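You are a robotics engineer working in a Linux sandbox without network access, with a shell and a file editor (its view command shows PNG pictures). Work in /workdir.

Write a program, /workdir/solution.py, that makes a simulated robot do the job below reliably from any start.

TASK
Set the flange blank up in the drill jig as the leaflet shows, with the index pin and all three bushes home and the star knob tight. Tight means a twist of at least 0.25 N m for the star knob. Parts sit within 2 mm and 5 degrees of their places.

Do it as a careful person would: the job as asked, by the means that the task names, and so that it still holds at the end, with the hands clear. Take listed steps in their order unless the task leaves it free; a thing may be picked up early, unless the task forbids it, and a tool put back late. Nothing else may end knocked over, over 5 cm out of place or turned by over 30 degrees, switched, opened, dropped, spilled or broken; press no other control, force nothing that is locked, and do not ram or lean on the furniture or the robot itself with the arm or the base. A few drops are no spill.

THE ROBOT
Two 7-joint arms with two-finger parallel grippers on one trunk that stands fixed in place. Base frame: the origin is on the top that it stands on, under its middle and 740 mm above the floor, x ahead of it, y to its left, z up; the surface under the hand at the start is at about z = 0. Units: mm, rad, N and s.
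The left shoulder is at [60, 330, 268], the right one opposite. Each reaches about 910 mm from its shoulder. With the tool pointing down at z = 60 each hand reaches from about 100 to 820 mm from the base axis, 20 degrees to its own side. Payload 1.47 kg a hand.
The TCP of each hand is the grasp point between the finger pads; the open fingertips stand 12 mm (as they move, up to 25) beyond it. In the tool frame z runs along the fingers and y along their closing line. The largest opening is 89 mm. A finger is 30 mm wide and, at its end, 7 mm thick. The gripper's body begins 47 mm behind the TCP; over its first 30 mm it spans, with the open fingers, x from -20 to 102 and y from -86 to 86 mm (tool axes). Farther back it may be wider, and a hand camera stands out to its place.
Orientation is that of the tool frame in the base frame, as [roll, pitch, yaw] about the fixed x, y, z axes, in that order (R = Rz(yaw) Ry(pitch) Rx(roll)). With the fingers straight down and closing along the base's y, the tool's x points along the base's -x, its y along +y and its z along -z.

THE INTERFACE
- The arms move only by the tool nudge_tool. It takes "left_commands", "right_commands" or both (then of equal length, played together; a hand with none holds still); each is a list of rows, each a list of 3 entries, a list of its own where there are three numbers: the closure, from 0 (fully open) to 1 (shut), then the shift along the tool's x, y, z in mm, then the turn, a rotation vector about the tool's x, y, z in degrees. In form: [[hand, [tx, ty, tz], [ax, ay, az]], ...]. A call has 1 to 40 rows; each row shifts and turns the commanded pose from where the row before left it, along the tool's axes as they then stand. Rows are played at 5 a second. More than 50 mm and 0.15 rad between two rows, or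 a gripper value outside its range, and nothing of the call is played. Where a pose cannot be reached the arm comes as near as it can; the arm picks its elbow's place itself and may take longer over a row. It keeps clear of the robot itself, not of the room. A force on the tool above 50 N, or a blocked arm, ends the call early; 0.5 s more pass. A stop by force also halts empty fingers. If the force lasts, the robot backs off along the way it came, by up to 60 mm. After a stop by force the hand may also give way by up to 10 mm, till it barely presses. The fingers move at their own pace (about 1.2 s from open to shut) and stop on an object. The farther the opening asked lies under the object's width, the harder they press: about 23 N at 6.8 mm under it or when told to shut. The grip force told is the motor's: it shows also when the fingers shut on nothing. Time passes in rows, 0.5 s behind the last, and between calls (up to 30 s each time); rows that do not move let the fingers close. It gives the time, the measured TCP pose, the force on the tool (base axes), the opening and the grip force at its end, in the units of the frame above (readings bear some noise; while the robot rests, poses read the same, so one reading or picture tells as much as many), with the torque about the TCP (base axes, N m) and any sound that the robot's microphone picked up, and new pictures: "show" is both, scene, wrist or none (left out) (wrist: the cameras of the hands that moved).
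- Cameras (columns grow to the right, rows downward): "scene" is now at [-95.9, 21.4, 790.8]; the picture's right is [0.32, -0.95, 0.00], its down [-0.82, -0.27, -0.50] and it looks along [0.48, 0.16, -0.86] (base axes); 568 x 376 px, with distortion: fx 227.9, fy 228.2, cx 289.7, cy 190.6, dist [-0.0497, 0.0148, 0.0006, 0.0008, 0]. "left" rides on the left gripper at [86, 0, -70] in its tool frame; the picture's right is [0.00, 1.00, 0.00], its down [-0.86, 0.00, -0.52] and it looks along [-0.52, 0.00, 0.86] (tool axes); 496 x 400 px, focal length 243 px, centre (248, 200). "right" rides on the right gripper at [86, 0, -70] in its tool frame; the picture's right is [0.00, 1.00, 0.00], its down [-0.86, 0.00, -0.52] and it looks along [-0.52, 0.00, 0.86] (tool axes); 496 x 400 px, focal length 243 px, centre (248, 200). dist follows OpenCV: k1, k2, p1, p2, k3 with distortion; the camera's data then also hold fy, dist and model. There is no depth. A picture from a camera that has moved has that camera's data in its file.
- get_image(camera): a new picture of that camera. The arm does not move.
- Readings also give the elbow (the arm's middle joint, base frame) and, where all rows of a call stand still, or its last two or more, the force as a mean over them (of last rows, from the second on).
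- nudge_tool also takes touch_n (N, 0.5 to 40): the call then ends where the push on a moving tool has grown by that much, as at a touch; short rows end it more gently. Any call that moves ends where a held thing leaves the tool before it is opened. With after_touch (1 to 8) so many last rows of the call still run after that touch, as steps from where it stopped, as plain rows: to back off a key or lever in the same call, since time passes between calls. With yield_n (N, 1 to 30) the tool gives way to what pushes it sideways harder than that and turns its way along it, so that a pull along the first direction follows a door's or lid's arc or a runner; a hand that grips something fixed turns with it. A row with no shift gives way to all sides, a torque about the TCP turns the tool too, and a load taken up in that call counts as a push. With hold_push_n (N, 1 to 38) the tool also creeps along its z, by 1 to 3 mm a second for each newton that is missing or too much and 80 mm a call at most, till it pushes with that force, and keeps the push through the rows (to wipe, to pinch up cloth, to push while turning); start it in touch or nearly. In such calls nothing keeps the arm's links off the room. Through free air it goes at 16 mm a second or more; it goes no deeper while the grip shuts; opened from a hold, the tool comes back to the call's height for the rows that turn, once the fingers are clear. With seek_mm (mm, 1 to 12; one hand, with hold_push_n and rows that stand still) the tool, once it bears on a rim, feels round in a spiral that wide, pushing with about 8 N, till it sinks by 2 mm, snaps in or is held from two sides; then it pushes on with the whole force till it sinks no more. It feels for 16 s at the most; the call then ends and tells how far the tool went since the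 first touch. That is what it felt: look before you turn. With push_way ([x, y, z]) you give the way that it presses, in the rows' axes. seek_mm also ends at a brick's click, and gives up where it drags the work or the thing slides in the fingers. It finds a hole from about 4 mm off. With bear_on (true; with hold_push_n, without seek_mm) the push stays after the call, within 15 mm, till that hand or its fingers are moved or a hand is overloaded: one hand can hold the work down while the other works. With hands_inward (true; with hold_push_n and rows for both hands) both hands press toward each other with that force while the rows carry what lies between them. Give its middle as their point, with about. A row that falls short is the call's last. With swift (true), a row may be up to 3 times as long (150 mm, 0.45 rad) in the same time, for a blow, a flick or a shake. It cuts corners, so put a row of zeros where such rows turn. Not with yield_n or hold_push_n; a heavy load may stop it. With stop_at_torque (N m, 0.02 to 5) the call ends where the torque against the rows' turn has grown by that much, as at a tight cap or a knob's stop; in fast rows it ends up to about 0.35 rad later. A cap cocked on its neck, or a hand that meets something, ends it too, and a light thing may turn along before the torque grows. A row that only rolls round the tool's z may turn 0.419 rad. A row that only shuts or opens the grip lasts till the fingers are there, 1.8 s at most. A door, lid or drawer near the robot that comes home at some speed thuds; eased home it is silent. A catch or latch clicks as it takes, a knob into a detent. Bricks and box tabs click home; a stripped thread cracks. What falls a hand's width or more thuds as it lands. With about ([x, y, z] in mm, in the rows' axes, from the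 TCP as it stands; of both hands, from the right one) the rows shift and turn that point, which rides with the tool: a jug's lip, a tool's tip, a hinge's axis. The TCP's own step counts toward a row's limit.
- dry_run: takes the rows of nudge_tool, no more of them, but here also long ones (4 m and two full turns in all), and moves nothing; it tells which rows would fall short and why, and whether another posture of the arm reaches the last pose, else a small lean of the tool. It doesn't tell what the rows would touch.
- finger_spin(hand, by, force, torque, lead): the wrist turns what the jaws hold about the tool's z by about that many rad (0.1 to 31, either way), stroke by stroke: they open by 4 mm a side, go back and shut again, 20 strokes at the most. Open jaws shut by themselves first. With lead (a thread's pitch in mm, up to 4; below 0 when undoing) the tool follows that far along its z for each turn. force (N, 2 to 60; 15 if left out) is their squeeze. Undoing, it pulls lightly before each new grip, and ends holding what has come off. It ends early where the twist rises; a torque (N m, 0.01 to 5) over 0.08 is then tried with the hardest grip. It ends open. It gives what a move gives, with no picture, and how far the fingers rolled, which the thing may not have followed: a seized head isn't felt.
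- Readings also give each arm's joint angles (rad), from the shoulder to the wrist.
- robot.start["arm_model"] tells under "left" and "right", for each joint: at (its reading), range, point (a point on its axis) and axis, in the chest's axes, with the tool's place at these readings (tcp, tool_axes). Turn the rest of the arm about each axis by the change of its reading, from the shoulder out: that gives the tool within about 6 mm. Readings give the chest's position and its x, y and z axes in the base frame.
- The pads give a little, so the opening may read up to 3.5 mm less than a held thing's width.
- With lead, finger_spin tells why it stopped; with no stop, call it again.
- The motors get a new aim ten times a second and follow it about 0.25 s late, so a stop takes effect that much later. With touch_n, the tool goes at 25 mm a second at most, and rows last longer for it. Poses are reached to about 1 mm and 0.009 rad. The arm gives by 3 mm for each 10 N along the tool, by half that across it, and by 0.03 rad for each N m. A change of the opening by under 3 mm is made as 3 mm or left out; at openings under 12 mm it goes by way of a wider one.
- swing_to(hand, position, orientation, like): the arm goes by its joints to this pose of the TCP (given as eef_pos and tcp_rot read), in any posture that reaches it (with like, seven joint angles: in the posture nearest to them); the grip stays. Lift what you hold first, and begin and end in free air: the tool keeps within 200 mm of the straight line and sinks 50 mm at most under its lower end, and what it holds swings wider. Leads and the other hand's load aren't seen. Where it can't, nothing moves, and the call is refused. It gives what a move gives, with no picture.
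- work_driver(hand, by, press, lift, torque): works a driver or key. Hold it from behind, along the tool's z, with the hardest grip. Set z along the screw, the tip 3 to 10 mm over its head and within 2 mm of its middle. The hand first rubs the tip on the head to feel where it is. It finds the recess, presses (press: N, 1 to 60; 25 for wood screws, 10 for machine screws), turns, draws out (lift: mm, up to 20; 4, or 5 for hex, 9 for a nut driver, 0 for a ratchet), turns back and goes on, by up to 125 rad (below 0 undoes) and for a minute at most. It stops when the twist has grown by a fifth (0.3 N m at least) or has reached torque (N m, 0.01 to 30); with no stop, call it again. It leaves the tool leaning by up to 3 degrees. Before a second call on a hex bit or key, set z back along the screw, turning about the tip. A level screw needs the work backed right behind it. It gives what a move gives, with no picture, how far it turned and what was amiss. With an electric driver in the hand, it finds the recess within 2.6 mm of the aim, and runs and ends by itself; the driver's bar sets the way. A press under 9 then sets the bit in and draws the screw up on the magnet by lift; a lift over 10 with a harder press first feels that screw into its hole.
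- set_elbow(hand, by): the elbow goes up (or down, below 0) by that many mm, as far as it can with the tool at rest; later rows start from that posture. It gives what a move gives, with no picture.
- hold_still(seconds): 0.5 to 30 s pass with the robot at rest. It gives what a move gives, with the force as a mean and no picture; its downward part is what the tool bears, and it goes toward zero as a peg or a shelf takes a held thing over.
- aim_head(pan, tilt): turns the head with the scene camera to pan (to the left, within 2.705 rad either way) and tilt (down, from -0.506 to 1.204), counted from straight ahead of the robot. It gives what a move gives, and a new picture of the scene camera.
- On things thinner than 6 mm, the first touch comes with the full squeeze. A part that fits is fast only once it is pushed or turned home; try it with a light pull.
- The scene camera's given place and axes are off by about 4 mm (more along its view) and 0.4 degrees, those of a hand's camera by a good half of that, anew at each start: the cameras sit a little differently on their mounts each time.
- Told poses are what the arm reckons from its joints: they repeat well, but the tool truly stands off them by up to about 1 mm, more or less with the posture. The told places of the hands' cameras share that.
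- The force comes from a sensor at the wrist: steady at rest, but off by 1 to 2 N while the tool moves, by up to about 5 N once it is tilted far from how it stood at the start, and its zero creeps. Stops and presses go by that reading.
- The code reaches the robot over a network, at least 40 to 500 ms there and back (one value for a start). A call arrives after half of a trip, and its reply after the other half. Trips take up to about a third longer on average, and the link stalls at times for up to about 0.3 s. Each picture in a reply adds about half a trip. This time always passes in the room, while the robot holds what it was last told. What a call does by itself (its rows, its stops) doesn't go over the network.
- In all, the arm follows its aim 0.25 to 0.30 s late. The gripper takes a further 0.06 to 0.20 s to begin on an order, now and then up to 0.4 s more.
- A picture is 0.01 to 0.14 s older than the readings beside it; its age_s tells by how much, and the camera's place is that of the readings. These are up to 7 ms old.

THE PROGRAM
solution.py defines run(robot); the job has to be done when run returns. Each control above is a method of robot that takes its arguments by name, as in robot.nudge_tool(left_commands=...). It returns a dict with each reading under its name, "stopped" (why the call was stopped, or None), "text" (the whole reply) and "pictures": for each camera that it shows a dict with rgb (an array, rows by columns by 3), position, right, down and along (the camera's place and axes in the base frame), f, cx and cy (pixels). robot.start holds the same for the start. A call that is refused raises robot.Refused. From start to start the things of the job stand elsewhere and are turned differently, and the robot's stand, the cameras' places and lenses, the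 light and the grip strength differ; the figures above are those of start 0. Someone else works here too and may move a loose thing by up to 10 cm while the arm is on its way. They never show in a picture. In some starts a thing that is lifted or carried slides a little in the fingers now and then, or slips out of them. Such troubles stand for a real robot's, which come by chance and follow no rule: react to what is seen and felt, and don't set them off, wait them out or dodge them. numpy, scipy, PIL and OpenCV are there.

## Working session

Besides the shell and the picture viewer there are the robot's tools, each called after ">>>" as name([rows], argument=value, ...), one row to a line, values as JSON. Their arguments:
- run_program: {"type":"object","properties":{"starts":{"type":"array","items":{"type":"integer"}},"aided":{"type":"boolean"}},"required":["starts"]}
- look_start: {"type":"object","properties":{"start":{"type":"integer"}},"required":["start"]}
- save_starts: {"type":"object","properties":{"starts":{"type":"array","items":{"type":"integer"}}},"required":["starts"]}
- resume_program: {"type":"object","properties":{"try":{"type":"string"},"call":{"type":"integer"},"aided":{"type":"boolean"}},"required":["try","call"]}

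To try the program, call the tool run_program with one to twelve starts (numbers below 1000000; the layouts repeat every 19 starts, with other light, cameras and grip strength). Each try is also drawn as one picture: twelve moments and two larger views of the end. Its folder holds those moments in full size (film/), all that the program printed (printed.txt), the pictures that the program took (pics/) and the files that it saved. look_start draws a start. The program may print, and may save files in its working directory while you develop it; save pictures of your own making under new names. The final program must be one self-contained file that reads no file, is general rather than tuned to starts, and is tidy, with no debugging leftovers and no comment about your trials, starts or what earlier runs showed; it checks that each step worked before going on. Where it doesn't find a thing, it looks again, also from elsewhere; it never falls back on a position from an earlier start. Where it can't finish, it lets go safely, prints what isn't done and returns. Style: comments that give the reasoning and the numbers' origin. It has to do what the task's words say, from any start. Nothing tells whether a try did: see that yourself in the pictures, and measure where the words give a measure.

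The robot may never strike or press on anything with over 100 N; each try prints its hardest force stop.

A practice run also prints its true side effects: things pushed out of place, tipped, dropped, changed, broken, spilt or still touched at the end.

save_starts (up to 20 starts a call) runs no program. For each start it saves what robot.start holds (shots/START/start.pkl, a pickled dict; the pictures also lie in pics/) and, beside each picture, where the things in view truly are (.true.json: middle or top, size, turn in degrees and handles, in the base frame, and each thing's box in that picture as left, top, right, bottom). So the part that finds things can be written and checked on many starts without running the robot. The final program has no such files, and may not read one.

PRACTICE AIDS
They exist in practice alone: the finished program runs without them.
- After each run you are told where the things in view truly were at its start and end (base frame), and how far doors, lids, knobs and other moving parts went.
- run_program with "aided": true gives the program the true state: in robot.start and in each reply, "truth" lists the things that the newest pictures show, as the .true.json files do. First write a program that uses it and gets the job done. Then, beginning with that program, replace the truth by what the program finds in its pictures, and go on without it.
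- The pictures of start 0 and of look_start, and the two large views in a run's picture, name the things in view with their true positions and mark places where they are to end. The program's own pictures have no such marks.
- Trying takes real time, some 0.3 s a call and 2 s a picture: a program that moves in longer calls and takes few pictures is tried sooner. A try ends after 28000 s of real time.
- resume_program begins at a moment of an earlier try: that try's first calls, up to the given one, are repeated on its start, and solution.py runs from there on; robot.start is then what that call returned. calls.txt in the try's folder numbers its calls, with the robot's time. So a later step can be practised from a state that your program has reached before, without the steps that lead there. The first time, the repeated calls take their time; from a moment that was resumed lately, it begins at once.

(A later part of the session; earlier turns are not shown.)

```bash
cd /workdir && sed -n 1,310p src/6_job.py
```

```text
# ---------------------------------------------------------------------------------------------------------------------
# The job

# The leaflet's steps: the part, where its foot ends in the jig's frame, the height at which the foot meets what guides
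# it (spigot, hub, plate or stud), how far from its place it may seem to be, and the share of its edges that must show.
# The washer and the knob have play on the stud, which a camera that looks down at 25 degrees takes for twice as much in
# height; and the stud hides the washer's hole, while the knob is black on its own shadow.
Step = namedtuple('Step', 'name place entry tolerance match', defaults=[2, 0.75])
BLANK = Step('flange blank', (0, 0, 26), 46, match=0.6)
PLATE = Step('jig plate', (0, 0, 36), 56, match=0.6)
PIN = Step('index pin', (POST, 0, 22), 48)
BUSHES = [Step('drill bush', (x, y, 37), 48) for x, y, _ in BUSH_HOLES]
WASHER = Step('clamp washer', (0, 0, 62), 82, 4, 0.5)
KNOB = Step('star knob', (0, 0, 80), 82, 4, 0.4)        # started on the thread
KNOB_HOME = KNOB._replace(place=(0, 0, 71))             # screwed down on the washer
STEPS = [BLANK, PLATE, PIN, *BUSHES, WASHER, KNOB]

# A grip takes the point at height `along` on the part's axis, `aside` along the tool's x and `depth` within the
# fingertips. The depths keep the fingers about 2 mm off the bench and off the part's shoulder.
Grip = namedtuple('Grip', 'width along aside depth pitch', defaults=[0, 0, 0])
UPRIGHT = {'flange blank': Grip(36, 13), 'jig plate': Grip(48, 14.5), 'index pin': Grip(17.5, 28.5),
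           'drill bush': Grip(20, 13, -2), 'clamp washer': Grip(46, 1.8), 'star knob': Grip(39.5, 13)}
LYING = {'index pin': Grip(17.5, 35, 0, 7), 'drill bush': Grip(20, 17, 0, 8), 'star knob': Grip(43, 21, 0, 12)}
# The hand clears the bench from a pitch of -60 to one of +30, which is just enough to stand a lying part up.
TO_STAND = {'index pin': Grip(17.5, 35, -10, 6), 'drill bush': Grip(20, 17, -9, 6.5), 'star knob': Grip(43, 21, -1, 11)}
# For a part that is upside down: a grip, and the pitch at which it is laid on its side.
TO_LAY = {'index pin': (Grip(17.5, 35, -8, 7), -60), 'drill bush': (Grip(14, 5, -8, 3.5), -60),
          'star knob': (Grip(22, 6, -11, 6, -60), 30)}
# A way to take a part: the grip, the yaws to choose from, the pitch at which the part is then put down again (None if
# it can go straight to the jig), and the room that the hand needs.
Way = namedtuple('Way', 'grip yaws release room', defaults=[None, 3])

CARRY = 150.0           # TCP height at which every held part clears the stud (82) and the tin (70)
CAMERA = np.array([86.0, 0.0, -70.0])       # in the tool frame
ASKEW = 6               # a standing part that is tilted by less is taken as if it were level
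SETBACKS = 12           # in any one step; then the job is given up


def grip_pose(part, grip, yaw):
    return pose_with(part.place(grip.along * UP), [grip.aside, 0, fingertip(grip.width) - grip.depth], yaw, grip.pitch)


def ways_to_take(part):
    """The ways to take a part as it rests, the best first."""
    name, yaws, lean = part.name, range(0, 360, 15), part.lean
    if name == 'star knob':     # across its flats
        yaws = [part.yaw + angle for angle in range(0, 360, 60)]
    if part.tilt < ASKEW:
        ways, grips = [Way(UPRIGHT[name], yaws)], [(UPRIGHT[name], yaws)]
    elif part.tilt > 45 and name == 'clamp washer':     # on edge: it is taken from above and tipped over
        ways, grips = [Way(Grip(46, 4.5, 0, 4), [lean, lean + 180], -60)], []
    elif part.tilt < 45 or name not in LYING:       # the hand leans with it
        ways, grips = [], [(UPRIGHT[name]._replace(pitch=-part.tilt), [lean]),
                           (UPRIGHT[name]._replace(pitch=part.tilt), [lean + 180])]
        grips += [(UPRIGHT[name], yaws)] * (part.tilt < 25)         # or the jaws set it straight
    elif part.tilt > 135:
        grip, release = TO_LAY[name]
        ways, grips = [Way(grip, yaws, release)], [(grip._replace(pitch=0), yaws)]
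    else:
        by_its_ends = LYING[name]._replace(width=part.shape.height, along=part.shape.height / 2)
        ways = [Way(TO_STAND[name]._replace(pitch=-15 - part.tilt / 2), [lean], -15 + part.tilt / 2, room=5)]
        grips = [(LYING[name], [lean, lean + 180]), (by_its_ends, [lean + 90, lean - 90])]
    # The other ways only move it to where there is more room. Beside another thing the fingers may have to take it 6 mm
    # from their edge, and close to an arm's foot the hand has to lean.
    for pitch, aside in ((0, 0), (20, 9), (-20, -9), (0, 9), (0, -9), (30, 9), (-35, -9)):
        for grip, yaws in grips:
            if aside and (not pitch or name not in LYING or part.tilt > 45):    # low grips use the lower corner
                grip = grip._replace(aside=aside, depth=grip.depth - 6 * math.tan(math.radians(abs(pitch))))
            ways.append(Way(grip._replace(pitch=grip.pitch + pitch), yaws, pitch))
    return [way for way in ways if -61 < way.grip.pitch < 31]


class Job:
    def __init__(self, robot):
        self.robot = robot
        self.arms = [Arm(robot, 'left'), Arm(robot, 'right')]
        self.bench = self.walls = self.jig = None
        self.todo = list(STEPS)
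        self.tight = False
        self.loose = []         # the parts that are not in their seats, where they were last seen
        self.missed = []        # the places where a part was expected, but could not be seen or reached
        self.doubts = []        # the places where the next part may lie askew
        self.failed = []        # the grips that did not work since the last survey
        self.surveys = 0

    # ----- what stands where

    def seat(self, step):
        # In the jig the plate's foot is lost in its own shadow, so only its top is measured there.
        return Thing(step.name, self.jig.place(step.place), self.jig.axes, PLATE_TOP if step is PLATE else None)

    def pegs(self):
        """The steps done whose parts stand loose in the plate."""
        return [step for step in (PIN, *BUSHES) if step not in self.todo]

    def assembly(self):
        return [self.jig] + [self.seat(step) for step in STEPS if step not in self.todo]

    def locate_jig(self, arm, views, held=(), **options):
        """Takes the jig's place from the widest thing in it that lies open to view. Returns that thing, if it shows."""
        others = self.assembly()
        landmark = others.pop(min(len(others) - 1, 2))
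        landmark.edges = landmark.edges + [edge._replace(points=edge.points + np.subtract(step.place, PLATE.place))
                                           for step in self.pegs() for edge in SHAPES[step.name].edges]
        spins = landmark.spins if PIN in self.todo else ()      # the pin holds the plate to the jig's yaw
        seen = fit_edges(landmark, views, np.eye(3)[:2], spins, [*others, *held], **options)
        if seen.match < 0.4:
            return None
        self.jig = Thing('jig', at_height(seen.at, 0), seen.axes if BLANK in self.todo else self.jig.axes)
        arm.jig_at = self.jig.at
        return seen

    def obstacles(self, but=None):
        things = [thing for thing in self.assembly() + self.loose if thing is not but]
        return Obstacles(np.max([self.bench.clutter, self.bench.walls, *map(footprint, things)], axis=0))

    def survey(self):
        """Photographs the whole bench from 400 mm up and finds the jig and all loose parts."""
        views = []
        shift = [(0, 0), (-40, 70), (15, -70)][self.surveys % 3]       # each time from other places
        self.surveys += 1
        for arm, outer, inner in zip(self.arms, (480, -330), (200, -60)):
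            self.make_room(arm)
            for x, y, pitch in ((270, outer, -25), (445, outer, -10), (445, inner, -10), (270, inner, -25)):
                spot = np.array([x + shift[0], y + shift[1], 400])
                try:
                    arm.go(pose_with(spot, CAMERA, arm.facing(spot + [70, 0, 0], 25).yaw, pitch))
                except Setback:
                    pass        # a picture from where the hand got to serves as well
                views.append(arm.look())
        self.bench = Bench(views, [arm.foot for arm in self.arms])
        self.walls = Obstacles(self.bench.walls)
        if not self.jig:
            self.jig = next((jig for jig in self.bench.search('jig') if jig.match > 0.3), None)
            if not self.jig:
                raise Setback('the jig was not found')
        self.loose, self.failed = [], []
        wanted = [step.name for step in self.todo]
        for name in dict.fromkeys(wanted):
            found = [part for part in self.bench.search(name, self.assembly() + self.loose) if part.match > 0.15]
            missed = [part for part in found if any(apart(part.middle, place) < 15 for place in self.missed)]
            self.loose += [part for part in found if part not in missed][:wanted.count(name)]
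            if name == wanted[0] and len(found) - len(missed) < wanted.count(name):     # it may have fallen on the jig
                self.doubts = [self.jig.at, *[part.middle for part in missed]]
        self.bench.forget(self.assembly() + self.loose)

    def views_round(self, arm, point):
        """Pictures of a place from as many of four sides as the hand can get to, taken one by one as they are needed."""
        for twist in sorted((40, 130, 220, 310), reverse=arm.twist(arm.aim) > 180):
            pose = pose_with(at_height(point, CARRY), [-30, 0, 0], arm.facing(point, twist).yaw)    # before the fingers
            if arm.may_reach(pose) and self.walls.clearance(pose, hand_points(89)) > 10 and self.can_reach(arm, pose):
                arm.closure = 0
                self.travel(arm, pose)
                yield arm.look()

    def examine(self, name, point):
        """Looks for a part in any attitude within 130 mm of a point, which takes in all of the jig."""
        known = [thing for thing in self.assembly() + self.loose if apart(thing.at, point) < 220]
        views = []
        for arm in sorted(self.arms, key=lambda arm: (not arm.mount.any(), self.effort(arm, point))):
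            if len(views) < 3:
                self.make_room(arm)
                views += self.views_round(arm, point)
        for view in views:
            view.allow_for(known, name)
            view.mark_paper(self.bench.barred, AREA)
        part = find_askew(name, point, views, 130) if len(views) > 1 else None
        if not part or part.match < 0.3 or AREA.read(self.bench.barred, part.middle):
            return None
        self.bench.forget([part])
        self.loose.append(part)
        return part

    def calibrate(self, arm):
        """Finds how the camera really sits on the hand, from views of the jig at three yaws and two heights."""
        views = []
        for twist, z in ((40, 230), (40, 140), (130, 140), (220, 140)):
            pose = arm.facing(at_height(self.jig.at, z), twist)
            self.travel(arm, pose)
            views.append(arm.look())
        if not self.locate_jig(arm, views, reaches=(8, 5, 3, 2, 1.5), calibrate=True):
            arm.mount[:] = 0
            raise Setback(f'the {arm.side} camera could not be calibrated')

    # ----- getting about

    def parking(self, arm):
        return arm.facing([280, 620 * arm.sense, 320], 30)

    def parked(self, arm):
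        return apart(arm.aim.at, self.parking(arm).at) < 30

    def make_room(self, arm):
        for other in self.arms:
            if other is not arm and not self.parked(other):
                self.travel(other, self.parking(other))

    def route(self, arm, goal):
        """Up to carrying height, across, and down; round the leaflet, the mast and the arm's foot if need be."""
        start, end = arm.aim.raised(CARRY), goal.raised(CARRY)
        if apart(start.at, end.at) < 10 and abs(arm.twist(start) - arm.twist(end)) < 10:
            return [goal]
        if not self.walls:
            return [start, end, goal]
        points = np.concatenate([hand_points(89), *([arm.held.outline()] if arm.held else [])])
        needed = min(20, *[self.walls.clearance(pose, points) - 3 for pose in (start, end)])
        reach = min(200, *[apart(pose.at, arm.foot) - 5 for pose in (start, end)])
        middle = arm.between(start, end, 0.5)
        spots = sorted(box_points([[200, -500, middle.at[2]], [500, 600, middle.at[2]]], 100),
                       key=lambda spot: apart(start.at, spot) + apart(spot, end.at))
        detours = [[arm.facing(spot, arm.twist(middle), middle.pitch)] for spot in spots[:16]]
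        # The last resort turns the hand only at the point between.
        detours += [[arm.facing(spot, arm.twist(pose), pose.pitch) for pose in (start, end)] for spot in spots[:16]]
        # A hand that leans far over sweeps wide as it turns, so it stands up for the way.
        level = [[pose._replace(pitch=0) for pose in (start, end)]] if min(start.pitch, end.pitch) < -40 else []
        for detour in [*level, [], *detours]:
            path = [start, *detour, end]
            if all(apart(pose.at, arm.foot) > reach and self.walls.clearance(pose, points) > needed
                   for pose in arm.steps(path, 48)[len(arm.steps([start], 48)):]):
                return path + [goal]
        raise Setback('there is no clear way')

    def travel(self, arm, goal):
        arm.go(*self.route(arm, goal))
        if goal.at[2] >= CARRY:
            arm.raise_elbow()

    def effort(self, arm, point):
        """Which arm is to go to a place: within 450 mm of both, the one that is out already."""
        return max(apart(point, arm.foot), 450) + 60 * self.parked(arm)

    def can_reach(self, arm, pose):
        try:
            return arm.reaches(self.route(arm, pose))
        except Setback:
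            return False

    # ----- taking a part

    def grips(self, arm, part, way, obstacles, slack):
        """The poses and openings for a way to take a part: first those with room round the hand, then the nearest."""
        options = []
        for pose in [grip_pose(part, way.grip, yaw) for yaw in way.yaws]:
            poses = [pose]
            if part.name == 'jig plate' and way.release is None:    # the grip also settles the hand's yaw in the jig
                poses.append(Pose(self.jig.at, pose.yaw + self.jig.yaw - part.yaw))
            if not all(map(arm.may_reach, poses)) or any(pose.is_near(other) for other in self.failed):
                continue
            turning = np.abs(np.diff([arm.twist(each) for each in [arm.aim, *poses]])).sum()
            for spare in (22, 12):
                points = hand_points(way.grip.width + spare)
                room = obstacles.clearance(pose, points)
                # Only the last 25 mm are gone by feel, so the hand must be clear above them.
                if room >= way.room - slack and obstacles.clearance(pose.shifted(25 * UP), points) > 0:
                    options.append((min(room, 12) + spare / 4 - turning / 100, pose, way.grip.width + spare))
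        return [option[1:] for option in sorted(options, key=lambda option: -option[0])]

    def plan(self, part):
        """Chooses the arm, the way, the pose and the opening with which to take a part, if there are any."""
        obstacles, arms = self.obstacles(but=part), sorted(self.arms, key=lambda arm: self.effort(arm, part.at))
        # The map errs on the safe side by up to three cells, so where it shows no room the fingers may still find some.
        for slack, arm, way in itertools.product((0, 9), arms, ways_to_take(part)):
            refused = set()
            for pose, opening in self.grips(arm, part, way, obstacles, slack):
                self.make_room(arm)
                sector = arm.twist(pose) // 30      # a dry run takes time, and its neighbours would fare alike
                if sector not in refused and self.can_reach(arm, pose):
                    return arm, way, pose, opening
                refused.add(sector)
        return None

    def sight(self, part, views):
        """Finds the part anew in one or two close views, and notes where it is, or that it is gone or in doubt."""
        self.loose.remove(part)
        views[-1].mark_paper(self.bench.barred, AREA)
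        if len(views) == 1:
            seen = recognise(part.name, part.middle, views, 40, part.floor)
        else:       # a knob that seemed to lie may still turn out to stand on its head
            knob = part.name == 'star knob'
            seen = triangulate(part, views) if knob or not part.lies else None
            if not seen and part.lies:
                seen = recognise(part.name, part.middle, views, 8, part.floor, lying=knob)
        if not seen:
            self.doubts.append(part.middle)
            raise Setback(f'the {part.name} does not stand as it did')
        if seen.match < 0.2:
            self.missed.append(part.middle)
            raise Setback(f'the {part.name} is not where it was')
        self.loose.append(seen)
        return seen

    def hover(self, arm, part, pose):
        arm.go(pose.raised(part.outline()[:, 2].max() + 42), step=30)       # the fingertips stay 17 mm above the part

    def approach(self, arm, part, pose):
        """Comes down to just above the part, looking at it twice on the way. Returns it as now seen."""
        views = [arm.look()]
        seen = self.sight(part, views)
        if apart(seen.middle, part.middle) > 12:
            return seen
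        higher = max(part, seen, key=lambda thing: thing.outline()[:, 2].max())
        self.hover(arm, higher, pose.shifted(at_height(seen.middle - part.middle, 0)))
        return self.sight(seen, [*views, arm.look()])

    def pick(self, arm, part, way):
        """Grips the part with the hand that is just above it."""
        yaw, grip = arm.aim.yaw, way.grip
        if part.lies:
            yaw += wrap(part.lean - yaw, 90)
        elif part.name == 'star knob' and len(way.yaws) > 1:
```

```bash
cd /workdir && sed -n 311,600p src/6_job.py
```

```text
            yaw += wrap(part.yaw - yaw, 60)
        pose = grip_pose(part, grip, yaw)
        # Until the grip has worked, it counts as failed, and the part's place as doubtful.
        self.loose.remove(part)
        self.failed.append(pose)
        self.doubts.append(part.middle)
        arm.go(pose._replace(at=at_height(pose.at, arm.aim.at[2] - 10)))
        arm.feel(pose, 6)
        if arm.at[2] > pose.at[2] + 3 + 2 * (part.tilt > ASKEW):
            raise Setback(f'the fingers did not get down to the {part.name}')
        arm.grip(0)
        arm.take_stock()
        if not -5 < arm.opening - grip.width < 4.5:
            raise Setback(f'the fingers did not get the {part.name}')
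        arm.held, arm.release = part.relative(arm.at, arm.axes), way.release or 0
        arm.held.at[1] -= arm.held.place(grip.along * UP)[1]        # the jaws centre it
        # Off the bare bench it may be wedged, so the first pull is limited to thrice the blank's weight.
        if part.outline()[:, 2].max() > part.shape.height + 3 and arm.feel(arm.aim.shifted(25 * UP), 25):
            arm.let_go()
            raise Setback(f'the {part.name} does not come free')
        self.failed.pop()
        self.doubts.clear()

    def find(self, name):
        """The part of this name that is to be taken next, and whether it has just been examined from all sides."""
        if not self.doubts and name not in [part.name for part in self.loose]:
            self.survey()
        while self.doubts:
            if part := self.examine(name, self.doubts.pop(0)):
                return part, True
        parts = [part for part in self.loose if part.name == name]
        if not parts:
            raise Setback(f'the {name} was not found')
        return max(parts, key=lambda part: (part.tilt < 45, part.match)), False

    def fetch(self, name):
        """Gets a part upright into a hand that points down, if need be by way of the bench. Returns that arm."""
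        for _ in range(8):
            part, examined = self.find(name)
            if not (plan := self.plan(part)):
                self.loose.remove(part)
                self.missed.append(part.middle)
                self.doubts += [part.middle] * (not examined)       # it may not rest as it seemed to
                raise Setback(f'no hand can get at the {name}')
            arm, way, pose, opening = plan
            if not examined and not arm.mount.any():
                self.calibrate(arm)
                continue
            arm.closure = 1 - opening / 89
            self.travel(arm, pose.raised(CARRY))
            if examined:
                self.hover(arm, part, pose)
            seen = part if examined else self.approach(arm, part, pose)
            if np.linalg.norm(seen.middle - part.middle) < 12 and seen.axes[:, 2] @ part.axes[:, 2] > 0.9:
                self.pick(arm, seen, way)
                if way.release is None and not examined:
                    return arm
                self.set_down(arm)
        raise Setback(f'the {name} could not be taken')

    def set_down(self, arm):
        """Puts the held part on a free patch of the bench, from where it can be taken as it then lies."""
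        held, obstacles = arm.held, self.obstacles()
        points = np.concatenate([hand_points(round(arm.opening) + 22), held.outline()])
        spots = [spot for spot in box_points([[160, -480, 0], [600, 560, 0]], 40)
                 if AREA.read(obstacles.gaps, spot)[0] > held.size + 30 and 260 < apart(spot, arm.foot) < 600]
        for spot in sorted(spots, key=lambda spot: apart(spot, arm.at)):
            for twist in sorted(range(45, 316, 45), key=lambda twist: abs(twist - arm.twist(arm.aim))):
                pose = pose_with(spot, held.middle, arm.facing(spot, twist).yaw, arm.release)
                pose = pose.shifted(-(points @ pose.axes[2] + pose.at[2]).min() * UP)
                axes = pose.axes @ held.axes
                if abs(axes[2, 2]) > 0.7 or held.name not in LYING:
                    tilt = 180 * (axes[2, 2] < 0 and held.name in LYING)        # the washer's faces are alike
                    part, poses = rest(held.name, spot, 0, heading(axes[:, 1]) - 90, tilt), [pose]
                else:
                    part = rest(held.name, spot, 0, heading(axes[:, 2]), LYING_TILTS[held.name][0])
                    poses = [pose, grip_pose(part, ways_to_take(part)[0].grip, part.lean)]
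                if (all(arm.may_reach(each) and obstacles.clearance(each, points) > 12 for each in poses)
                        and all(self.can_reach(arm, each) for each in poses)):
                    self.travel(arm, pose.shifted(12 * UP))
                    arm.feel(pose.shifted(-4 * UP), 3)
                    arm.let_go()
                    self.loose.append(part)
                    return
        raise Setback(f'there is no room to put the {held.name} down')

    # ----- fitting a part

    def fitting(self, arm, seat, yaw):
        """The pose in which the held part is in its seat."""
        if seat.name == 'jig plate':
            yaw = seat.yaw - heading(Pose(UP, 0).axes @ arm.held.axes[:, 0])
        return pose_with(seat.at, arm.held.at, yaw)

    def fitting_yaw(self, arm, seat):
        yaws = range(0, 360, 15)
        if seat.name == 'drill bush':       # the fingers go either side of the hole, clear of the collar
            yaws = [heading(seat.at - self.jig.at) + angle for angle in (180, 0)]
        elif seat.name == 'star knob':      # with room for the first half turn
            return arm.facing(seat.at, 180).yaw + 100
        obstacles, points = self.obstacles(), hand_points(UPRIGHT[seat.name].width + 16)

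        def merit(yaw):
            pose = self.fitting(arm, seat, yaw)
            turning = abs(arm.twist(pose) - arm.twist(arm.aim))
            return arm.may_reach(pose), min(obstacles.clearance(pose.shifted(8 * UP), points), 9) - turning / 100

        return max(yaws, key=merit)

    def check_grip(self, arm, view):
        """Measures where the part now sits in the fingers. Only a wide part's size tells how far away it is."""
        part = arm.held.carried(view.tool_at, view.tool_axes)
        ray = part.place(part.shape.body.top * UP) - view.camera()[0]
        ray, across = ray / np.linalg.norm(ray), view.tool_axes[:, 1]
        shifts = [np.cross(ray, across), across] + [ray] * (part.name not in LYING)
        fits = [fit_edges(part.moved(slide * shifts[0]), [view], shifts, part.spins) for slide in (0, -3, 3, -6, 6)]
        best = max(fits, key=lambda fit: fit.match - 0.03 * np.linalg.norm(fit.at - part.at))
        if best.match > 0.4:
            arm.held = best.relative(view.tool_at, view.tool_axes)

    def insert(self, arm, step):
        """Lowers the held part into its seat."""
        self.jig.at = arm.jig_at
        yaw = self.fitting_yaw(arm, self.seat(step))
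        self.travel(arm, self.fitting(arm, self.seat(step), yaw).raised(CARRY))
        view = arm.look()
        self.check_grip(arm, view)
        held = [arm.held.carried(view.tool_at, view.tool_axes)]
        plate = PLATE not in self.todo and self.locate_jig(arm, [view], held)       # a held blank or plate hides the jig
        if step is KNOB and self.vote(view, WASHER, held) < 0:      # the last moment at which it can be put right
            self.reopen([WASHER])
        seat = self.seat(step)
        if plate:       # it may lie turned a little, till the pin draws it round
            seat.at = self.jig.at + plate.axes @ step.place
        pose, depth = self.fitting(arm, seat, yaw), step.entry - step.place[2]
        arm.go(pose.raised(CARRY), pose.shifted((depth + 5) * UP), step=25)
        # The mouths are chamfered, and draw the part in if the hand gives way to them.
        seconds = 1.2 + depth / 14
        arm.push(8, seconds, yield_n=2)
        if arm.at[2] > pose.at[2] + max(depth - 2.5, 2):
            arm.push(8, 0.6, seek_mm=4)
        if arm.at[2] > pose.at[2] + 2:
            arm.push(14, seconds, yield_n=2)
        # More than half way in, a part binds only because the fingers hold it askew, and drops home as they open.
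        if arm.at[2] > pose.at[2] + max(depth / 2, 3.5):
            raise Setback(f'the {step.name} does not go in')

    def start_thread(self, arm):
        """Gives the knob its first half turn under a light push, and tries with a light pull whether it has caught."""
        foot = arm.held.carried(arm.at, arm.axes).at
        arm.push(4, 0.4, [pose_with(foot, arm.held.at, arm.aim.yaw - angle) for angle in range(21, 211, 21)])
        height = arm.at[2]
        arm.feel(arm.aim.shifted(12 * UP), 10, step=1)      # from a push of 4 N to a pull of 6 N
        if arm.at[2] > height + 4:
            raise Setback('the star knob has not caught the thread')

    def vote(self, view, step, held=()):
        """What a picture says of a step's part: 1 if it is home, -1 if it is not, and 0 if it cannot tell."""
        seat = self.seat(step)
        others = [thing for thing in self.assembly() if thing.name != step.name or apart(thing.at, seat.at) > 1]
        others += held
        guesses = [seat.moved(z * UP, yaw * UP) for z in np.arange(0, step.entry - step.place[2], 4)
                   for yaw in (YAWS[step.name] if step is KNOB_HOME else [0])]
        seen = max((fit_edges(guess, [view], [UP, view.tool_axes[:, 1]], seat.spins, others) for guess in guesses),
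                   key=lambda fit: fit.match)
        # At 2.5 degrees the plate's hole is 3 mm off the post's, as much as the pin's chamfer can make up.
        if seen.match < 0.4 or step is PLATE and abs(wrap(seen.yaw - seat.yaw)) > 2.5:
            return -int(trace_edges(view, seat, 1, others)[3] >= 12)
        offset, ray = seen.at - seat.at, view.camera()[0] - seat.middle
        if np.linalg.norm(offset) < step.tolerance:
            return int(seen.match >= step.match)
        return -int(np.linalg.norm(np.cross(offset, ray)) > 1.5 * np.linalg.norm(ray))      # along the ray, little shows

    def check(self, arm, step):
        """Looks whether the part just let go is home, and the pin and bushes still are; if need be, from all sides.

        A part counts as home once more pictures are for it than against it. Those that are not go back on the list.
        """
        votes = dict.fromkeys([step, *self.pegs()], 0)
        for view in itertools.chain([arm.look()], self.views_round(arm, self.jig.at)):
            if PLATE not in self.todo:
                self.locate_jig(arm, [view], [self.seat(step)])
            votes = {each: count + self.vote(view, each) for each, count in votes.items()}
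            votes = {each: count for each, count in votes.items() if count < 1}
            if not votes:
                break
        if step in self.todo:
            self.todo.remove(step)
        if votes:
            self.reopen(list(votes))

    def reopen(self, steps):
        self.todo = [step for step in STEPS if step in steps or step in self.todo]
        self.doubts = [self.jig.at] if self.todo else []
        raise Setback(f'the {steps[0].name} is not home')

    def fit(self, step):
        """Does one of the leaflet's steps."""
        arm = self.fetch(step.name)
        try:
            self.insert(arm, step)
        except Slipped:
            if apart(arm.at, self.seat(step).at) > 20 or step is KNOB:
                raise       # right above its seat, though, a part may well have dropped into it
        if step is KNOB:
            self.start_thread(arm)
            arm.let_go()
            self.todo.remove(KNOB)
        else:
            arm.let_go()
            self.check(arm, step)

    def tighten(self):
        """Runs the knob down its 9 mm of thread, six turns of 1.5 mm, and tightens it with twice the twist asked for."""
        arm = min(self.arms, key=lambda arm: apart(arm.at, self.jig.at))
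        arm.closure = 1 - 60 / 89
        # With the fingertips at this height the pads are on the lobes, wherever on the thread the knob is.
        pose = grip_pose(self.seat(KNOB_HOME), Grip(40, 17), arm.facing(self.jig.at, 180).yaw)
        self.travel(arm, pose.shifted(30 * UP))
        if arm.feel(pose, 6):
            raise Setback('something is in the way of the fingers at the star knob')
        for _ in range(3):      # a call's 20 strokes make two and a half turns
            stopped = arm.do('finger_spin', hand=arm.side, by=20, force=20, torque=0.5, lead=1.5)
            if stopped:
                break
        arm.let_go()
        self.check(arm, KNOB_HOME)
        if 'rose to the torque' not in stopped:
            raise Setback(f'the star knob is not tight: {stopped or "it still turns"}')
        self.tight = True

    # ----- the whole job

    def recover(self):
        """Leaves both hands empty and off the bench."""
        for arm in self.arms:
            arm.take_stock()
            if arm.closure == 1 and not arm.held:
                arm.let_go()
            if arm.aim.at[2] < CARRY - 5:
                arm.go(arm.aim.raised(CARRY), settle=True)
                arm.raise_elbow()
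            if arm.held:
                self.set_down(arm)
                arm.go(arm.aim.raised(CARRY))

    def attempt(self, action, *arguments):
        """Tells whether an action worked; if not, prints why."""
        try:
            action(*arguments)
        except (Setback, self.robot.Refused) as setback:
            print(f'Setback: {setback}.')
            if isinstance(setback, Slipped):
                self.loose = []     # a falling part bounces, and may knock others about: all is surveyed anew
            return False
        return True

    def advance(self, step):
        self.recover()
        if step is KNOB_HOME:
            self.tighten()
        else:
            self.fit(step)

    def withdraw(self, arm):
        arm.take_stock()
        if arm.held:        # no free patch was found for it, so it is lowered on to what is below
            arm.feel(Pose(at_height(arm.at, 20), arm.aim.yaw, arm.aim.pitch), 3)
            arm.let_go()
        self.travel(arm, self.parking(arm))

    def work(self):
        for arm in self.arms:
            self.attempt(arm.unfold, self.parking(arm))
        setbacks = Counter()
        while not self.tight and SETBACKS not in setbacks.values():
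            step = self.todo[0] if self.todo else KNOB_HOME
            setbacks[step] += not self.attempt(self.advance, step)
        self.attempt(self.recover)
        for arm in self.arms:
            self.attempt(self.withdraw, arm)


def run(robot):
    job = Job(robot)
    job.work()
    for step in job.todo:
        print(f'Not done: the {step.name} is not fitted.')
    print('The jig is set up and the star knob is tight.' if job.tight else 'Not done: the star knob is not tight.')
```

```bash
cd /workdir && cat dev/build.sh dev/lg.sh dev/dl.sh dev/ed.py; cat dev/debug.py; ls runs | tail -30
```

```text
#!/bin/bash
# build.sh [extra files]: concatenates the sources into solution.py
cd /workdir && cat src/[0-9]*.py "$@" > solution.py && python3 -m py_compile solution.py && wc -l solution.py
#!/bin/bash
# lg.sh run from to [pattern] [anti-pattern]: log lines between two clock times
awk -v a=$2 -v b=$3 '$1>=a && $1<=b' /workdir/runs/$1/log.txt | sed -E 's/ J\[[^]]*\]//; s/the [a-z]* tool went since the first touch//; s/nudge //; s/hold_push_n/push/; s/seek_mm/seek/; s/ +/ /g; s/^ //; s/ m0.00//g; s/ y0.0 t0.0//g; s/ t0.0//g; s/(; the commanded|\(the readings).*//; s/stopped in //'"; s/'//g" | grep -E "${4:-.}" | grep -Ev "${5:-^$}" | cut -c1-${W:-170} | head -${N:-30}
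#!/bin/bash
W=${W:-170} N=${N:-60} /workdir/dev/lg.sh $1 ${2:-0} ${3:-9999} 'plan|sight|####|!!|SLIP|askew' | sed -E 's/\| STOP.*/STOP/; s/P\(\[[^]]*\] //; s/= //; s/ cpu[0-9.]+//; s/tcp \[[^]]*\]//; s/([0-9])\.[0-9]([] ])/\1\2/g; s/askew \(v([0-9]+)[^)]*\) <([a-z]+) [^]]*\]/askew \1 <\2/; s/the fingers did not/no/'
A='/workdir/src/5_arm.py'; J='/workdir/src/6_job.py'; B='/workdir/src/4_bench.py'; V='/workdir/src/3_vision.py'; S='/workdir/src/2_shapes.py'; H='/workdir/src/1_head.py'; D='/workdir/dev/debug.py'
def sub(path, old, new):
    s=open(path).read(); assert s.count(old)==1, (path, old[:70], s.count(old)); open(path,'w').write(s.replace(old,new))
def between(path, a, b, new):
    s=open(path).read(); i=s.index(a); j=s.index(b,i) if b else len(s); open(path,'w').write(s[:i]+new+s[j:])


# ======================================= development only =======================================
import pickle, sys, time, traceback
LOG = open('log.txt', 'w'); DEPTH = [0]; LAST = {'clock': 0, 'truth': None}
def f1(a, n=1): return '[' + ' '.join(f'{x:.{n}f}' for x in np.ravel(a)) + ']'
def short(o):
    if isinstance(o, Thing):
        return f"<{o.name.split()[-1]} {f1(o.at)} y{(o.yaw if not 45 < o.tilt < 135 else heading(o.axes[:, 2])):.1f} t{o.tilt:.1f} m{o.match:.2f}>"
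    if isinstance(o, Pose): return f'P({f1(o.at)} y{wrap(o.yaw):.0f} p{o.pitch:.0f})'
    if isinstance(o, Arm): return o.side[0].upper()
    if isinstance(o, Step): return o.name.split()[-1]
    if isinstance(o, View): return f'v{o.number}'
    if isinstance(o, Way): return f'W(w{o.grip.width} p{o.grip.pitch:.0f} r{o.release and round(o.release)})'
    if isinstance(o, (Job, range, Grip)): return ''
    if isinstance(o, (list, tuple)): return '(' + ' '.join(short(x) for x in o[:8]) + ')'
    if isinstance(o, np.ndarray): return f1(o) if o.size < 7 else '#'
    if isinstance(o, float): return f'{o:.2f}'
    return str(o)
def log(*a): LOG.write(f"{LAST['clock']:6.1f} " + ' ' * DEPTH[0] + ' '.join(map(str, a)) + '\n'); LOG.flush()
def traced(owner, name, after=None, quiet=False):
    fn = getattr(owner, name)
    def wrapper(*a, **k):
        if not quiet: log('>', name, *[short(x) for x in a])
        DEPTH[0] += 1; t = time.process_time()
        try: r = fn(*a, **k)
        except Setback as e:
            if not getattr(e, 'told', 0): log('!!', name, e); e.told = 1
            raise
        finally: DEPTH[0] -= 1
        dt = time.process_time() - t
        if r is not None or after: log('=', name, short(r) if r is not None else '', after(*a) if after else '', f'cpu{dt:.1f}' if dt > 0.7 else '')
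        return r
    setattr(owner, name, wrapper)
_do = Arm.do
def do(self, control, **o):
    try: r = _do(self, control, **o)
    except Slipped:
        LAST['clock'] = self.reply['clock']; log('. SLIP', short(self), f1(self.at), f'w{self.opening}', self.reply['stopped']); raise
    rep = self.reply; LAST['clock'] = rep['clock']
    if 'show' not in o:
        opts = {k: v for k, v in o.items() if k in ('touch_n', 'hold_push_n', 'seek_mm', 'by', 'torque', 'yield_n')}
        extra = [f'{k}={v}' for k, v in rep.items() if 'since the first' in k or 'rolled' in k or 'sound' in k or 'heard' in k or 'micro' in k]
        log('.', short(self), control[:5], len(o.get(self.side + '_commands', [])), opts or '', f1(self.at), f'a{f1(Rotation.from_matrix(self.axes).as_euler("xyz", degrees=True) % 360 - [180, 0, 180] - [0, 360 * (self.axes[2, 0] > 0), 0])}' if 'hold_push_n' in o else '', f'w{self.opening}', 'F' + f1(rep[self.side + '_force']),
            'J' + f1(rep[self.side + '_joint angles']), *extra, '| STOP ' + r[:230] if r else '')
    return r
Arm.do = do
_look = Arm.look; COUNT = [0]
def look(self):
    v = _look(self); COUNT[0] += 1; v.number = COUNT[0]; rep = self.reply; LAST['truth'] = rep.get('truth')
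    pickle.dump({'pic': rep['pictures'][self.side], 'hand': self.side, 'mount': self.mount.copy(), 'held': self.held and (self.held.name, self.held.at, self.held.axes),
                 'st': {k: x for k, x in rep.items() if k not in ('pictures', 'truth')}, 'truth': rep.get('truth')}, open(f'v{v.number:03d}.pkl', 'wb'))
    log('. look', short(v), short(self), short(self.aim))
    return v
Arm.look = look
def truth_near(name, at):
    c = [t for t in LAST['truth'] or [] if t['name'] == name]
    if not c: return ''
    t = min(c, key=lambda t: apart(t['centre'], at)); return f"TRUE {f1(t['centre'], 0)} y{t['yaw']} t{t['tilt']}"
_fit = fit_edges
def fit_edges(thing, views, *a, **k):
    r = _fit(thing, views, *a, **k)
    if sys._getframe(1).f_code.co_name in ('locate_jig',): log('  fit', short(views), short(r), 'moved', f1((r.at - thing.at) @ (views[0].tool_axes if len(views) == 1 else np.eye(3))))
    if len(a) > 2 and len(a[0]) == 2 and a[0][0] is UP:
        key = (views[0].number, thing.name, tuple(np.round(thing.at[:2], 3)))
        if BEST[1] != key or r.match > BEST[0].match: BEST[:] = r, key
    return r
BEST = [None, None]
for _n in ('fetch', 'insert', 'set_down', 'tighten', 'pick', 'start_thread'): traced(Job, _n)
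traced(Job, 'plan', quiet=True)
traced(Job, 'survey', lambda j: short([j.jig]) + ' '.join(short(p) for p in j.loose))
traced(Job, 'calibrate', lambda j, a: f1(a.mount, 2) + short(j.jig))
traced(Job, 'sight', lambda j, p, *a: truth_near(p.name, p.at), quiet=True)
traced(Job, 'check_grip', lambda j, a, v: short(a.held) + f' tcp {f1(a.at)} ' + truth_near(a.held.name, a.at), quiet=True)
traced(Job, 'vote', lambda j, v, s, *h: short(BEST[0]) + 'off' + f1(BEST[0].at - j.seat(s).at) + truth_near(s.name, j.seat(s).at), quiet=True); traced(Job, 'check', quiet=True)
_fa = find_askew
def find_askew(name, point, views, reach):
    r = _fa(name, point, views, reach); log('askew', short(views), short(r), 'mid', f1(r.middle), f'lean{r.lean:.0f} floor{r.floor:.0f}', truth_near(name, r.middle))
    pickle.dump((name, point, [v.number for v in views], [(t.name, t.at, t.axes) for t in JOB[0].assembly() + JOB[0].loose if apart(t.at, point) < 220]), open(f'x{views[0].number:03d}.pkl', 'wb')); return r
JOB = [None]; _init = Job.__init__
def init(self, robot): _init(self, robot); JOB[0] = self
Job.__init__ = init; traced(Job, 'examine')
traced(Job, 'fit', quiet=True); traced(Job, 'advance', quiet=True)
_run = run
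def run(robot):
    try: _run(robot)
    except Exception: log(traceback.format_exc()); raise
    log('END'); print('clock', LAST['clock'])
026_start27
026_start28
026_start38
026_start43
027_start100
027_start101
027_start102
027_start103
027_start104
027_start105
027_start26
027_start27
027_start38
027_start43
028_start106
028_start107
028_start108
028_start49
029_start109
029_start110
029_start111
029_start112
029_start113
029_start114
029_start115
029_start116
029_start117
029_start118
029_start122
029_start125
```

```bash
cd /workdir && grep -n '!!\|STOP.*[Ff]orce\|50 N' runs/029_start109/log.txt | cut -c1-200; echo; grep -n '!!\|above 50\|STOP' runs/029_start125/log.txt | grep -v 'touch' | cut -c1-260 | head -20; echo; grep -n '!!' runs/029_start118/log.txt | cut -c1-200
```

```text
49:  86.8     . L nudge 4 {'touch_n': 3} [320.8 320.1 40.5]  w35.6 F[0.0 0.3 -1.8] J[-0.3 -0.0 0.3 2.7 0.0 0.8 -0.0] | STOP stopped in row 4 (left hand): the force on the tool changed by as much as wa
71: 114.5    !! insert the flange blank does not go in
75: 120.9   . L nudge 4 {'touch_n': 3} [200.2 41.0 37.9]  w35.6 F[0.1 0.3 -1.7] J[0.3 -0.1 0.8 2.8 0.2 0.4 -0.1] | STOP stopped in row 4 (left hand): the force on the tool changed by as much as was as
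208: 290.6     . L nudge 4 {'touch_n': 3} [316.2 209.4 35.9]  w20.1 F[-0.3 0.5 0.7] J[-0.1 -0.2 0.5 3.0 1.3 0.4 1.2] | STOP stopped in row 4 (left hand): the force on the tool changed by as much as wa
318: 412.2     . R nudge 4 {'touch_n': 3} [369.0 -121.1 35.1]  w38.9 F[0.3 0.4 1.0] J[0.5 0.2 -0.0 2.3 0.3 0.9 -2.7] | STOP stopped in row 4 (right hand): the force on the tool changed by as much as w
343: 445.2    . R nudge 12 {'touch_n': 10} [389.8 50.3 115.7]  w39.3 F[1.1 1.3 0.6] J[1.0 0.3 -0.1 2.1 0.0 0.8 1.9] | STOP stopped in row 7 (right hand): the force on the tool changed by as much as wa

132: 186.6     !! sight the drill bush does not stand as it did
335: 441.7    . L nudge 7 {'hold_push_n': 8, 'yield_n': 2} [340.1 201.6 118.3] a[0.0 0.0 -104.8] w39.4 F[3.6 -0.2 -0.4] J[0.6 -0.4 -0.2 2.8 -0.1 0.8 1.8] | STOP stopped in row 4 (left hand): the force on the tool passed its limit at 50 N (the readings are from
347: 609.6   . L finge 0 {'by': 20, 'torque': 0.5} [340.1 201.1 105.2]  w60.8 F[-0.1 1.0 0.4] J[0.9 -0.4 -0.5 2.8 -0.3 0.7 -1.6] fingers rolled=14.8 | STOP the twist at the wrist rose to the torque asked for

43:  62.4     !! sight the flange blank does not stand as it did
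51:  78.4    !! fetch the flange blank was not found
```

```bash
cd /workdir && sed -n 30,100p runs/029_start109/log.txt | sed -E 's/ J\[[^]]*\]//' | cut -c1-210; echo; sed -n 322,350p runs/029_start125/log.txt | sed -E 's/ J\[[^]]*\]//' | cut -c1-330
```

```text
  63.0     . L nudge 15  [390.4 49.7 139.7]  w88.8 F[0.0 0.1 0.2] 
  64.1     . look v11 L P([390.7 49.7 140.1] y90 p-0)
  68.0     . L nudge 14  [390.5 49.3 140.0]  w88.8 F[0.4 0.0 0.2] 
  69.0     . look v12 L P([390.9 49.2 140.4] y179 p-0)
  69.0       fit (v9 v10 v11 v12) <jig [390.4 48.4 0.0] y-89.8 t0.0 m0.63> moved [-0.2 -1.0 0.0]
  69.0    = calibrate  [-0.86 -0.57 1.94 -0.05 0.04 0.05]<jig [390.4 48.4 0.0] y-89.8 t0.0 m0.00> 
  69.0    = plan (L W(w36 p20 r20) P([191.6 327.1 40.9] y-165 p20) 58)  
  73.0    . L nudge 12  [189.9 326.5 150.1]  w58.1 F[0.2 0.1 0.1] 
  74.1    . look v13 L P([190.2 326.4 150.1] y-165 p20)
  74.1    = sight <blank [191.0 327.0 0.0] y0.0 t0.0 m0.95> TRUE [191 328 15] y-95.0 t0 
  75.7    . L nudge 3  [191.3 327.6 72.3]  w58.1 F[-0.1 -0.1 0.3] 
  76.8    . look v14 L P([191.3 327.6 72.1] y-165 p20)
  76.8    = sight <blank [191.2 326.6 0.0] y0.0 t0.0 m1.00> TRUE [191 328 15] y-95.0 t0 
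  76.8    > pick  L <blank [191.2 326.6 0.0] y0.0 t0.0 m1.00> W(w36 p20 r20)
  78.0     . L nudge 1  [191.3 327.2 61.7]  w58.1 F[0.2 0.1 0.5] 
  80.1     . L nudge 6 {'touch_n': 6} [191.8 327.2 40.5]  w58.1 F[0.0 0.3 0.3] 
  82.0     . L nudge 1  [191.8 327.2 40.5]  w35.6 F[-0.3 0.4 0.8] 
  82.0    > set_down  L
  85.0     . L nudge 9  [321.1 319.5 54.0]  w35.6 F[0.2 0.0 -2.0] 
  86.8     . L nudge 4 {'touch_n': 3} [320.8 320.1 40.5]  w35.6 F[0.0 0.3 -1.8] | STOP stopped in row 4 (left hand): the force on the tool changed by as much as was asked; the commanded pose now lies on the row
  88.7     . L nudge 1  [320.8 320.1 40.6]  w51.5 F[-0.1 0.3 0.1] 
  89.9     . L nudge 2  [320.7 320.1 85.9]  w51.5 F[0.1 0.1 -0.1] 
  89.9    = plan (L W(w36 p0 rNone) P([320.0 320.0 37.2] y-180 p0) 58)  
  91.7    . L nudge 3  [319.0 320.5 149.6]  w58.4 F[-0.2 0.1 0.1] 
  92.8    . look v15 L P([319.4 320.6 149.7] y-180 p0)
  92.8    = sight <blank [320.0 318.3 0.0] y0.0 t0.0 m0.96> TRUE [320 320 15] y-112.0 t0 
  94.4    . L nudge 3  [320.1 318.0 71.9]  w58.4 F[0.1 0.2 0.2] 
  95.5    . look v16 L P([320.4 318.0 72.4] y180 p-0)
  95.5    = sight <blank [320.7 318.6 0.0] y0.0 t0.0 m0.96> TRUE [320 320 15] y-112.0 t0 
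  95.5    > pick  L <blank [320.7 318.6 0.0] y0.0 t0.0 m0.96> W(w36 p0 rNone)
  96.8     . L nudge 1  [320.4 319.0 62.3]  w58.4 F[0.2 0.3 0.3] 
  99.0     . L nudge 7 {'touch_n': 6} [320.8 319.2 37.5]  w58.4 F[0.0 0.1 0.3] 
 101.2     . L nudge 1  [320.7 319.1 37.6]  w35.6 F[0.0 0.1 0.1] 
 101.2   = fetch L  cpu6.2
 101.2   > insert  L blank
 104.7    . L nudge 12  [390.7 48.3 150.4]  w35.6 F[0.0 0.3 -2.0] 
 105.7    . look v17 L P([390.6 48.2 150.7] y135 p-0)
 105.7    = check_grip  <blank [0.4 0.6 38.1] y-0.1 t179.8 m0.00> tcp [390.6 48.2 150.7] TRUE [390 49 128] y-157.0 t0 
 107.7    . L nudge 4  [391.2 48.9 88.1]  w35.6 F[-0.2 0.5 -2.0] 
 111.1    . L nudge 13 {'hold_push_n': 8, 'yield_n': 2} [391.2 48.9 77.3] a[0.1 0.0 134.7] w35.6 F[-0.7 1.5 6.2] 
 114.5    . L nudge 13 {'hold_push_n': 14, 'yield_n': 2} [391.2 49.0 76.9] a[0.1 -0.2 134.7] w35.6 F[-1.1 1.8 11.6] 
 114.5    !! insert the flange blank does not go in
 116.2  . L nudge 4  [388.9 50.7 143.0]  w35.6 F[0.0 0.3 -2.0] 
 116.2  > set_down  L
 119.0   . L nudge 8  [199.6 40.6 50.8]  w35.6 F[-0.1 0.6 -2.3] 
 120.9   . L nudge 4 {'touch_n': 3} [200.2 41.0 37.9]  w35.6 F[0.1 0.3 -1.7] | STOP stopped in row 4 (left hand): the force on the tool changed by as much as was asked; the commanded pose now lies on the row's 
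 122.3   . L nudge 1  [200.2 40.8 38.0]  w51.5 F[0.1 0.2 0.2] 
 123.6   . L nudge 2  [200.4 41.3 82.3]  w51.5 F[0.0 0.2 0.3] 
 124.8  . L nudge 2  [200.1 41.6 149.5]  w51.5 F[0.1 -0.2 0.1] 
 124.8   > fetch  flange blank
 124.8    = plan (L W(w36 p0 rNone) P([200.0 40.0 37.2] y120 p0) 58)  
 126.2    . L nudge 1  [200.1 40.2 149.4]  w58.4 F[0.0 0.4 0.1] 
 127.3    . look v18 L P([200.0 40.3 149.4] y120 p-0)
 127.3    = sight <blank [200.0 40.0 0.0] y0.0 t0.0 m0.96> TRUE [200 41 15] y-176.0 t0 
 128.9    . L nudge 3  [199.5 40.9 72.5]  w58.4 F[-0.2 0.7 0.4] 
 129.9    . look v19 L P([199.7 40.6 72.9] y120 p-0)
 129.9    = sight <blank [200.6 39.2 0.0] y0.0 t0.0 m1.00> TRUE [200 41 15] y-176.0 t0 
 129.9    > pick  L <blank [200.6 39.2 0.0] y0.0 t0.0 m1.00> W(w36 p0 rNone)
 131.3     . L nudge 1  [201.3 39.2 62.8]  w58.4 F[0.0 0.3 0.2] 
 133.6     . L nudge 7 {'touch_n': 6} [200.6 39.5 36.1]  w58.4 F[0.0 0.1 0.3] 
 135.2     . L nudge 1  [200.9 39.3 36.2]  w36.0 F[0.0 0.1 0.3] 
 135.2   = fetch L  
 135.2   > insert  L blank
 137.9    . L nudge 8  [390.4 48.4 150.5]  w36.0 F[-0.2 0.2 -2.0] 
 138.9    . look v20 L P([389.9 48.3 150.5] y150 p0)
 138.9    = check_grip  <blank [-1.0 0.9 36.9] y-59.9 t179.8 m0.00> tcp [389.9 48.3 150.5] TRUE [388 49 129] y-146.0 t0 
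 140.8    . L nudge 4  [392.0 48.6 87.2]  w36.0 F[-0.2 0.3 -1.9] 
 144.2    . L nudge 13 {'hold_push_n': 8, 'yield_n': 2} [391.8 48.9 62.3] a[-0.2 -0.4 149.7] w36.0 F[-1.0 1.4 6.1] 
 146.1   . L nudge 1  [391.8 48.9 62.2]  w51.5 F[0.0 0.3 0.2] 
 147.4   . L nudge 2  [390.4 49.9 103.4]  w51.5 F[0.1 0.3 0.1] 
 148.4    . look v21 L P([390.1 49.6 103.3] y150 p0)

 429.1    = sight <knob [320.2 359.6 0.0] y21.5 t0.0 m0.60> TRUE [322 359 14] y-99.0 t0 
 429.1    > pick  L <knob [320.2 359.6 0.0] y21.5 t0.0 m0.60> W(w39.5 p0 rNone)
 430.2     . L nudge 1  [320.2 360.1 60.2]  w61.2 F[-0.5 0.4 0.6] 
 432.2     . L nudge 6 {'touch_n': 6} [319.9 360.1 36.5]  w61.2 F[-1.2 0.5 0.0] 
 434.4     . L nudge 1  [320.3 360.2 36.7]  w39.4 F[-0.5 -0.1 0.6] 
 434.4   = fetch L  cpu0.7
 434.4   > insert  L knob
 437.7    . L nudge 13  [337.7 201.0 149.7]  w39.4 F[-0.2 0.5 0.2] 
 438.7    . look v59 L P([337.6 201.5 149.6] y-105 p-0)
 438.7    = check_grip  <knob [-0.9 -1.5 36.2] y120.1 t179.8 m0.00> tcp [337.6 201.5 149.6] TRUE [337 199 127] y-165.0 t0 
 438.7      fit (v59) <plate [338.0 201.9 36.0] y-89.8 t0.0 m1.00> moved [0.8 -0.1 -0.0]
 438.7    = vote 1 <washer [338.7 201.7 61.9] y-89.8 t0.0 m0.92>off[0.7 -0.2 -0.1]TRUE [340 200 67] y-71.0 t0 
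 440.3    . L nudge 3  [339.4 202.0 123.6]  w39.4 F[-0.7 0.6 0.2] 
 441.7    . L nudge 7 {'hold_push_n': 8, 'yield_n': 2} [340.1 201.6 118.3] a[0.0 0.0 -104.8] w39.4 F[3.6 -0.2 -0.4] | STOP stopped in row 4 (left hand): the force on the tool passed its limit at 50 N (the readings are from after the stop); the commanded pose is now the measured one
 447.5    . L nudge 3 {'hold_push_n': 8, 'seek_mm': 4} [340.0 201.5 118.3] a[-0.2 -0.2 -104.7] w39.4 F[0.1 0.5 0.3] the left tool went since the first touch=[-0.1, -0.1, -0.1] | STOP stopped in row 3 (left hand): it sank and bears again, or is held from two sides; the commanded pose is now the measured one
 449.7    . L nudge 7 {'hold_push_n': 14, 'yield_n': 2} [340.0 201.6 118.2] a[-0.3 -0.1 -104.7] w39.4 F[-1.7 -1.1 13.4] 
 449.7   > start_thread  L
 456.8    . L nudge 32 {'hold_push_n': 4} [339.2 199.8 117.3] a[0.2 -0.3 45.5] w39.4 F[6.4 -6.9 4.0] 
 458.3    . L nudge 13 {'touch_n': 10} [339.2 199.7 117.3]  w39.4 F[0.2 -0.2 0.6] | STOP stopped in row 4 (left hand): the force on the tool changed by as much as was asked; the commanded pose now lies on the row's line, as far along as the tool got
 459.6   . L nudge 1  [339.2 199.7 117.3]  w55.4 F[-0.4 0.5 0.6] 
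 460.8   . L nudge 2  [338.8 200.0 162.4]  w55.4 F[-0.2 0.4 0.2] 
 460.8  > tighten 
 464.8   . L nudge 16  [338.3 201.7 142.2]  w60.1 F[-0.5 0.6 0.6] 
 467.2   . L nudge 8 {'touch_n': 6} [338.2 201.8 111.9]  w60.1 F[-0.6 0.3 0.4] 
 535.3   . L finge 0 {'by': 20, 'torque': 0.5} [339.8 200.4 108.2]  w60.8 F[-0.4 0.6 0.5] fingers rolled=19.199 
 609.6   . L finge 0 {'by': 20, 'torque': 0.5} [340.1 201.1 105.2]  w60.8 F[-0.1 1.0 0.4] fingers rolled=14.8 | STOP the twist at the wrist rose to the torque asked for
 610.6   . L nudge 1  [340.1 201.1 105.2]  w60.8 F[-0.6 1.1 0.2] 
 611.8   . L nudge 2  [339.6 200.5 150.4]  w60.8 F[-0.2 0.5 0.4] 
 612.7    . look v60 L P([339.8 201.1 150.6] y53 p0)
```

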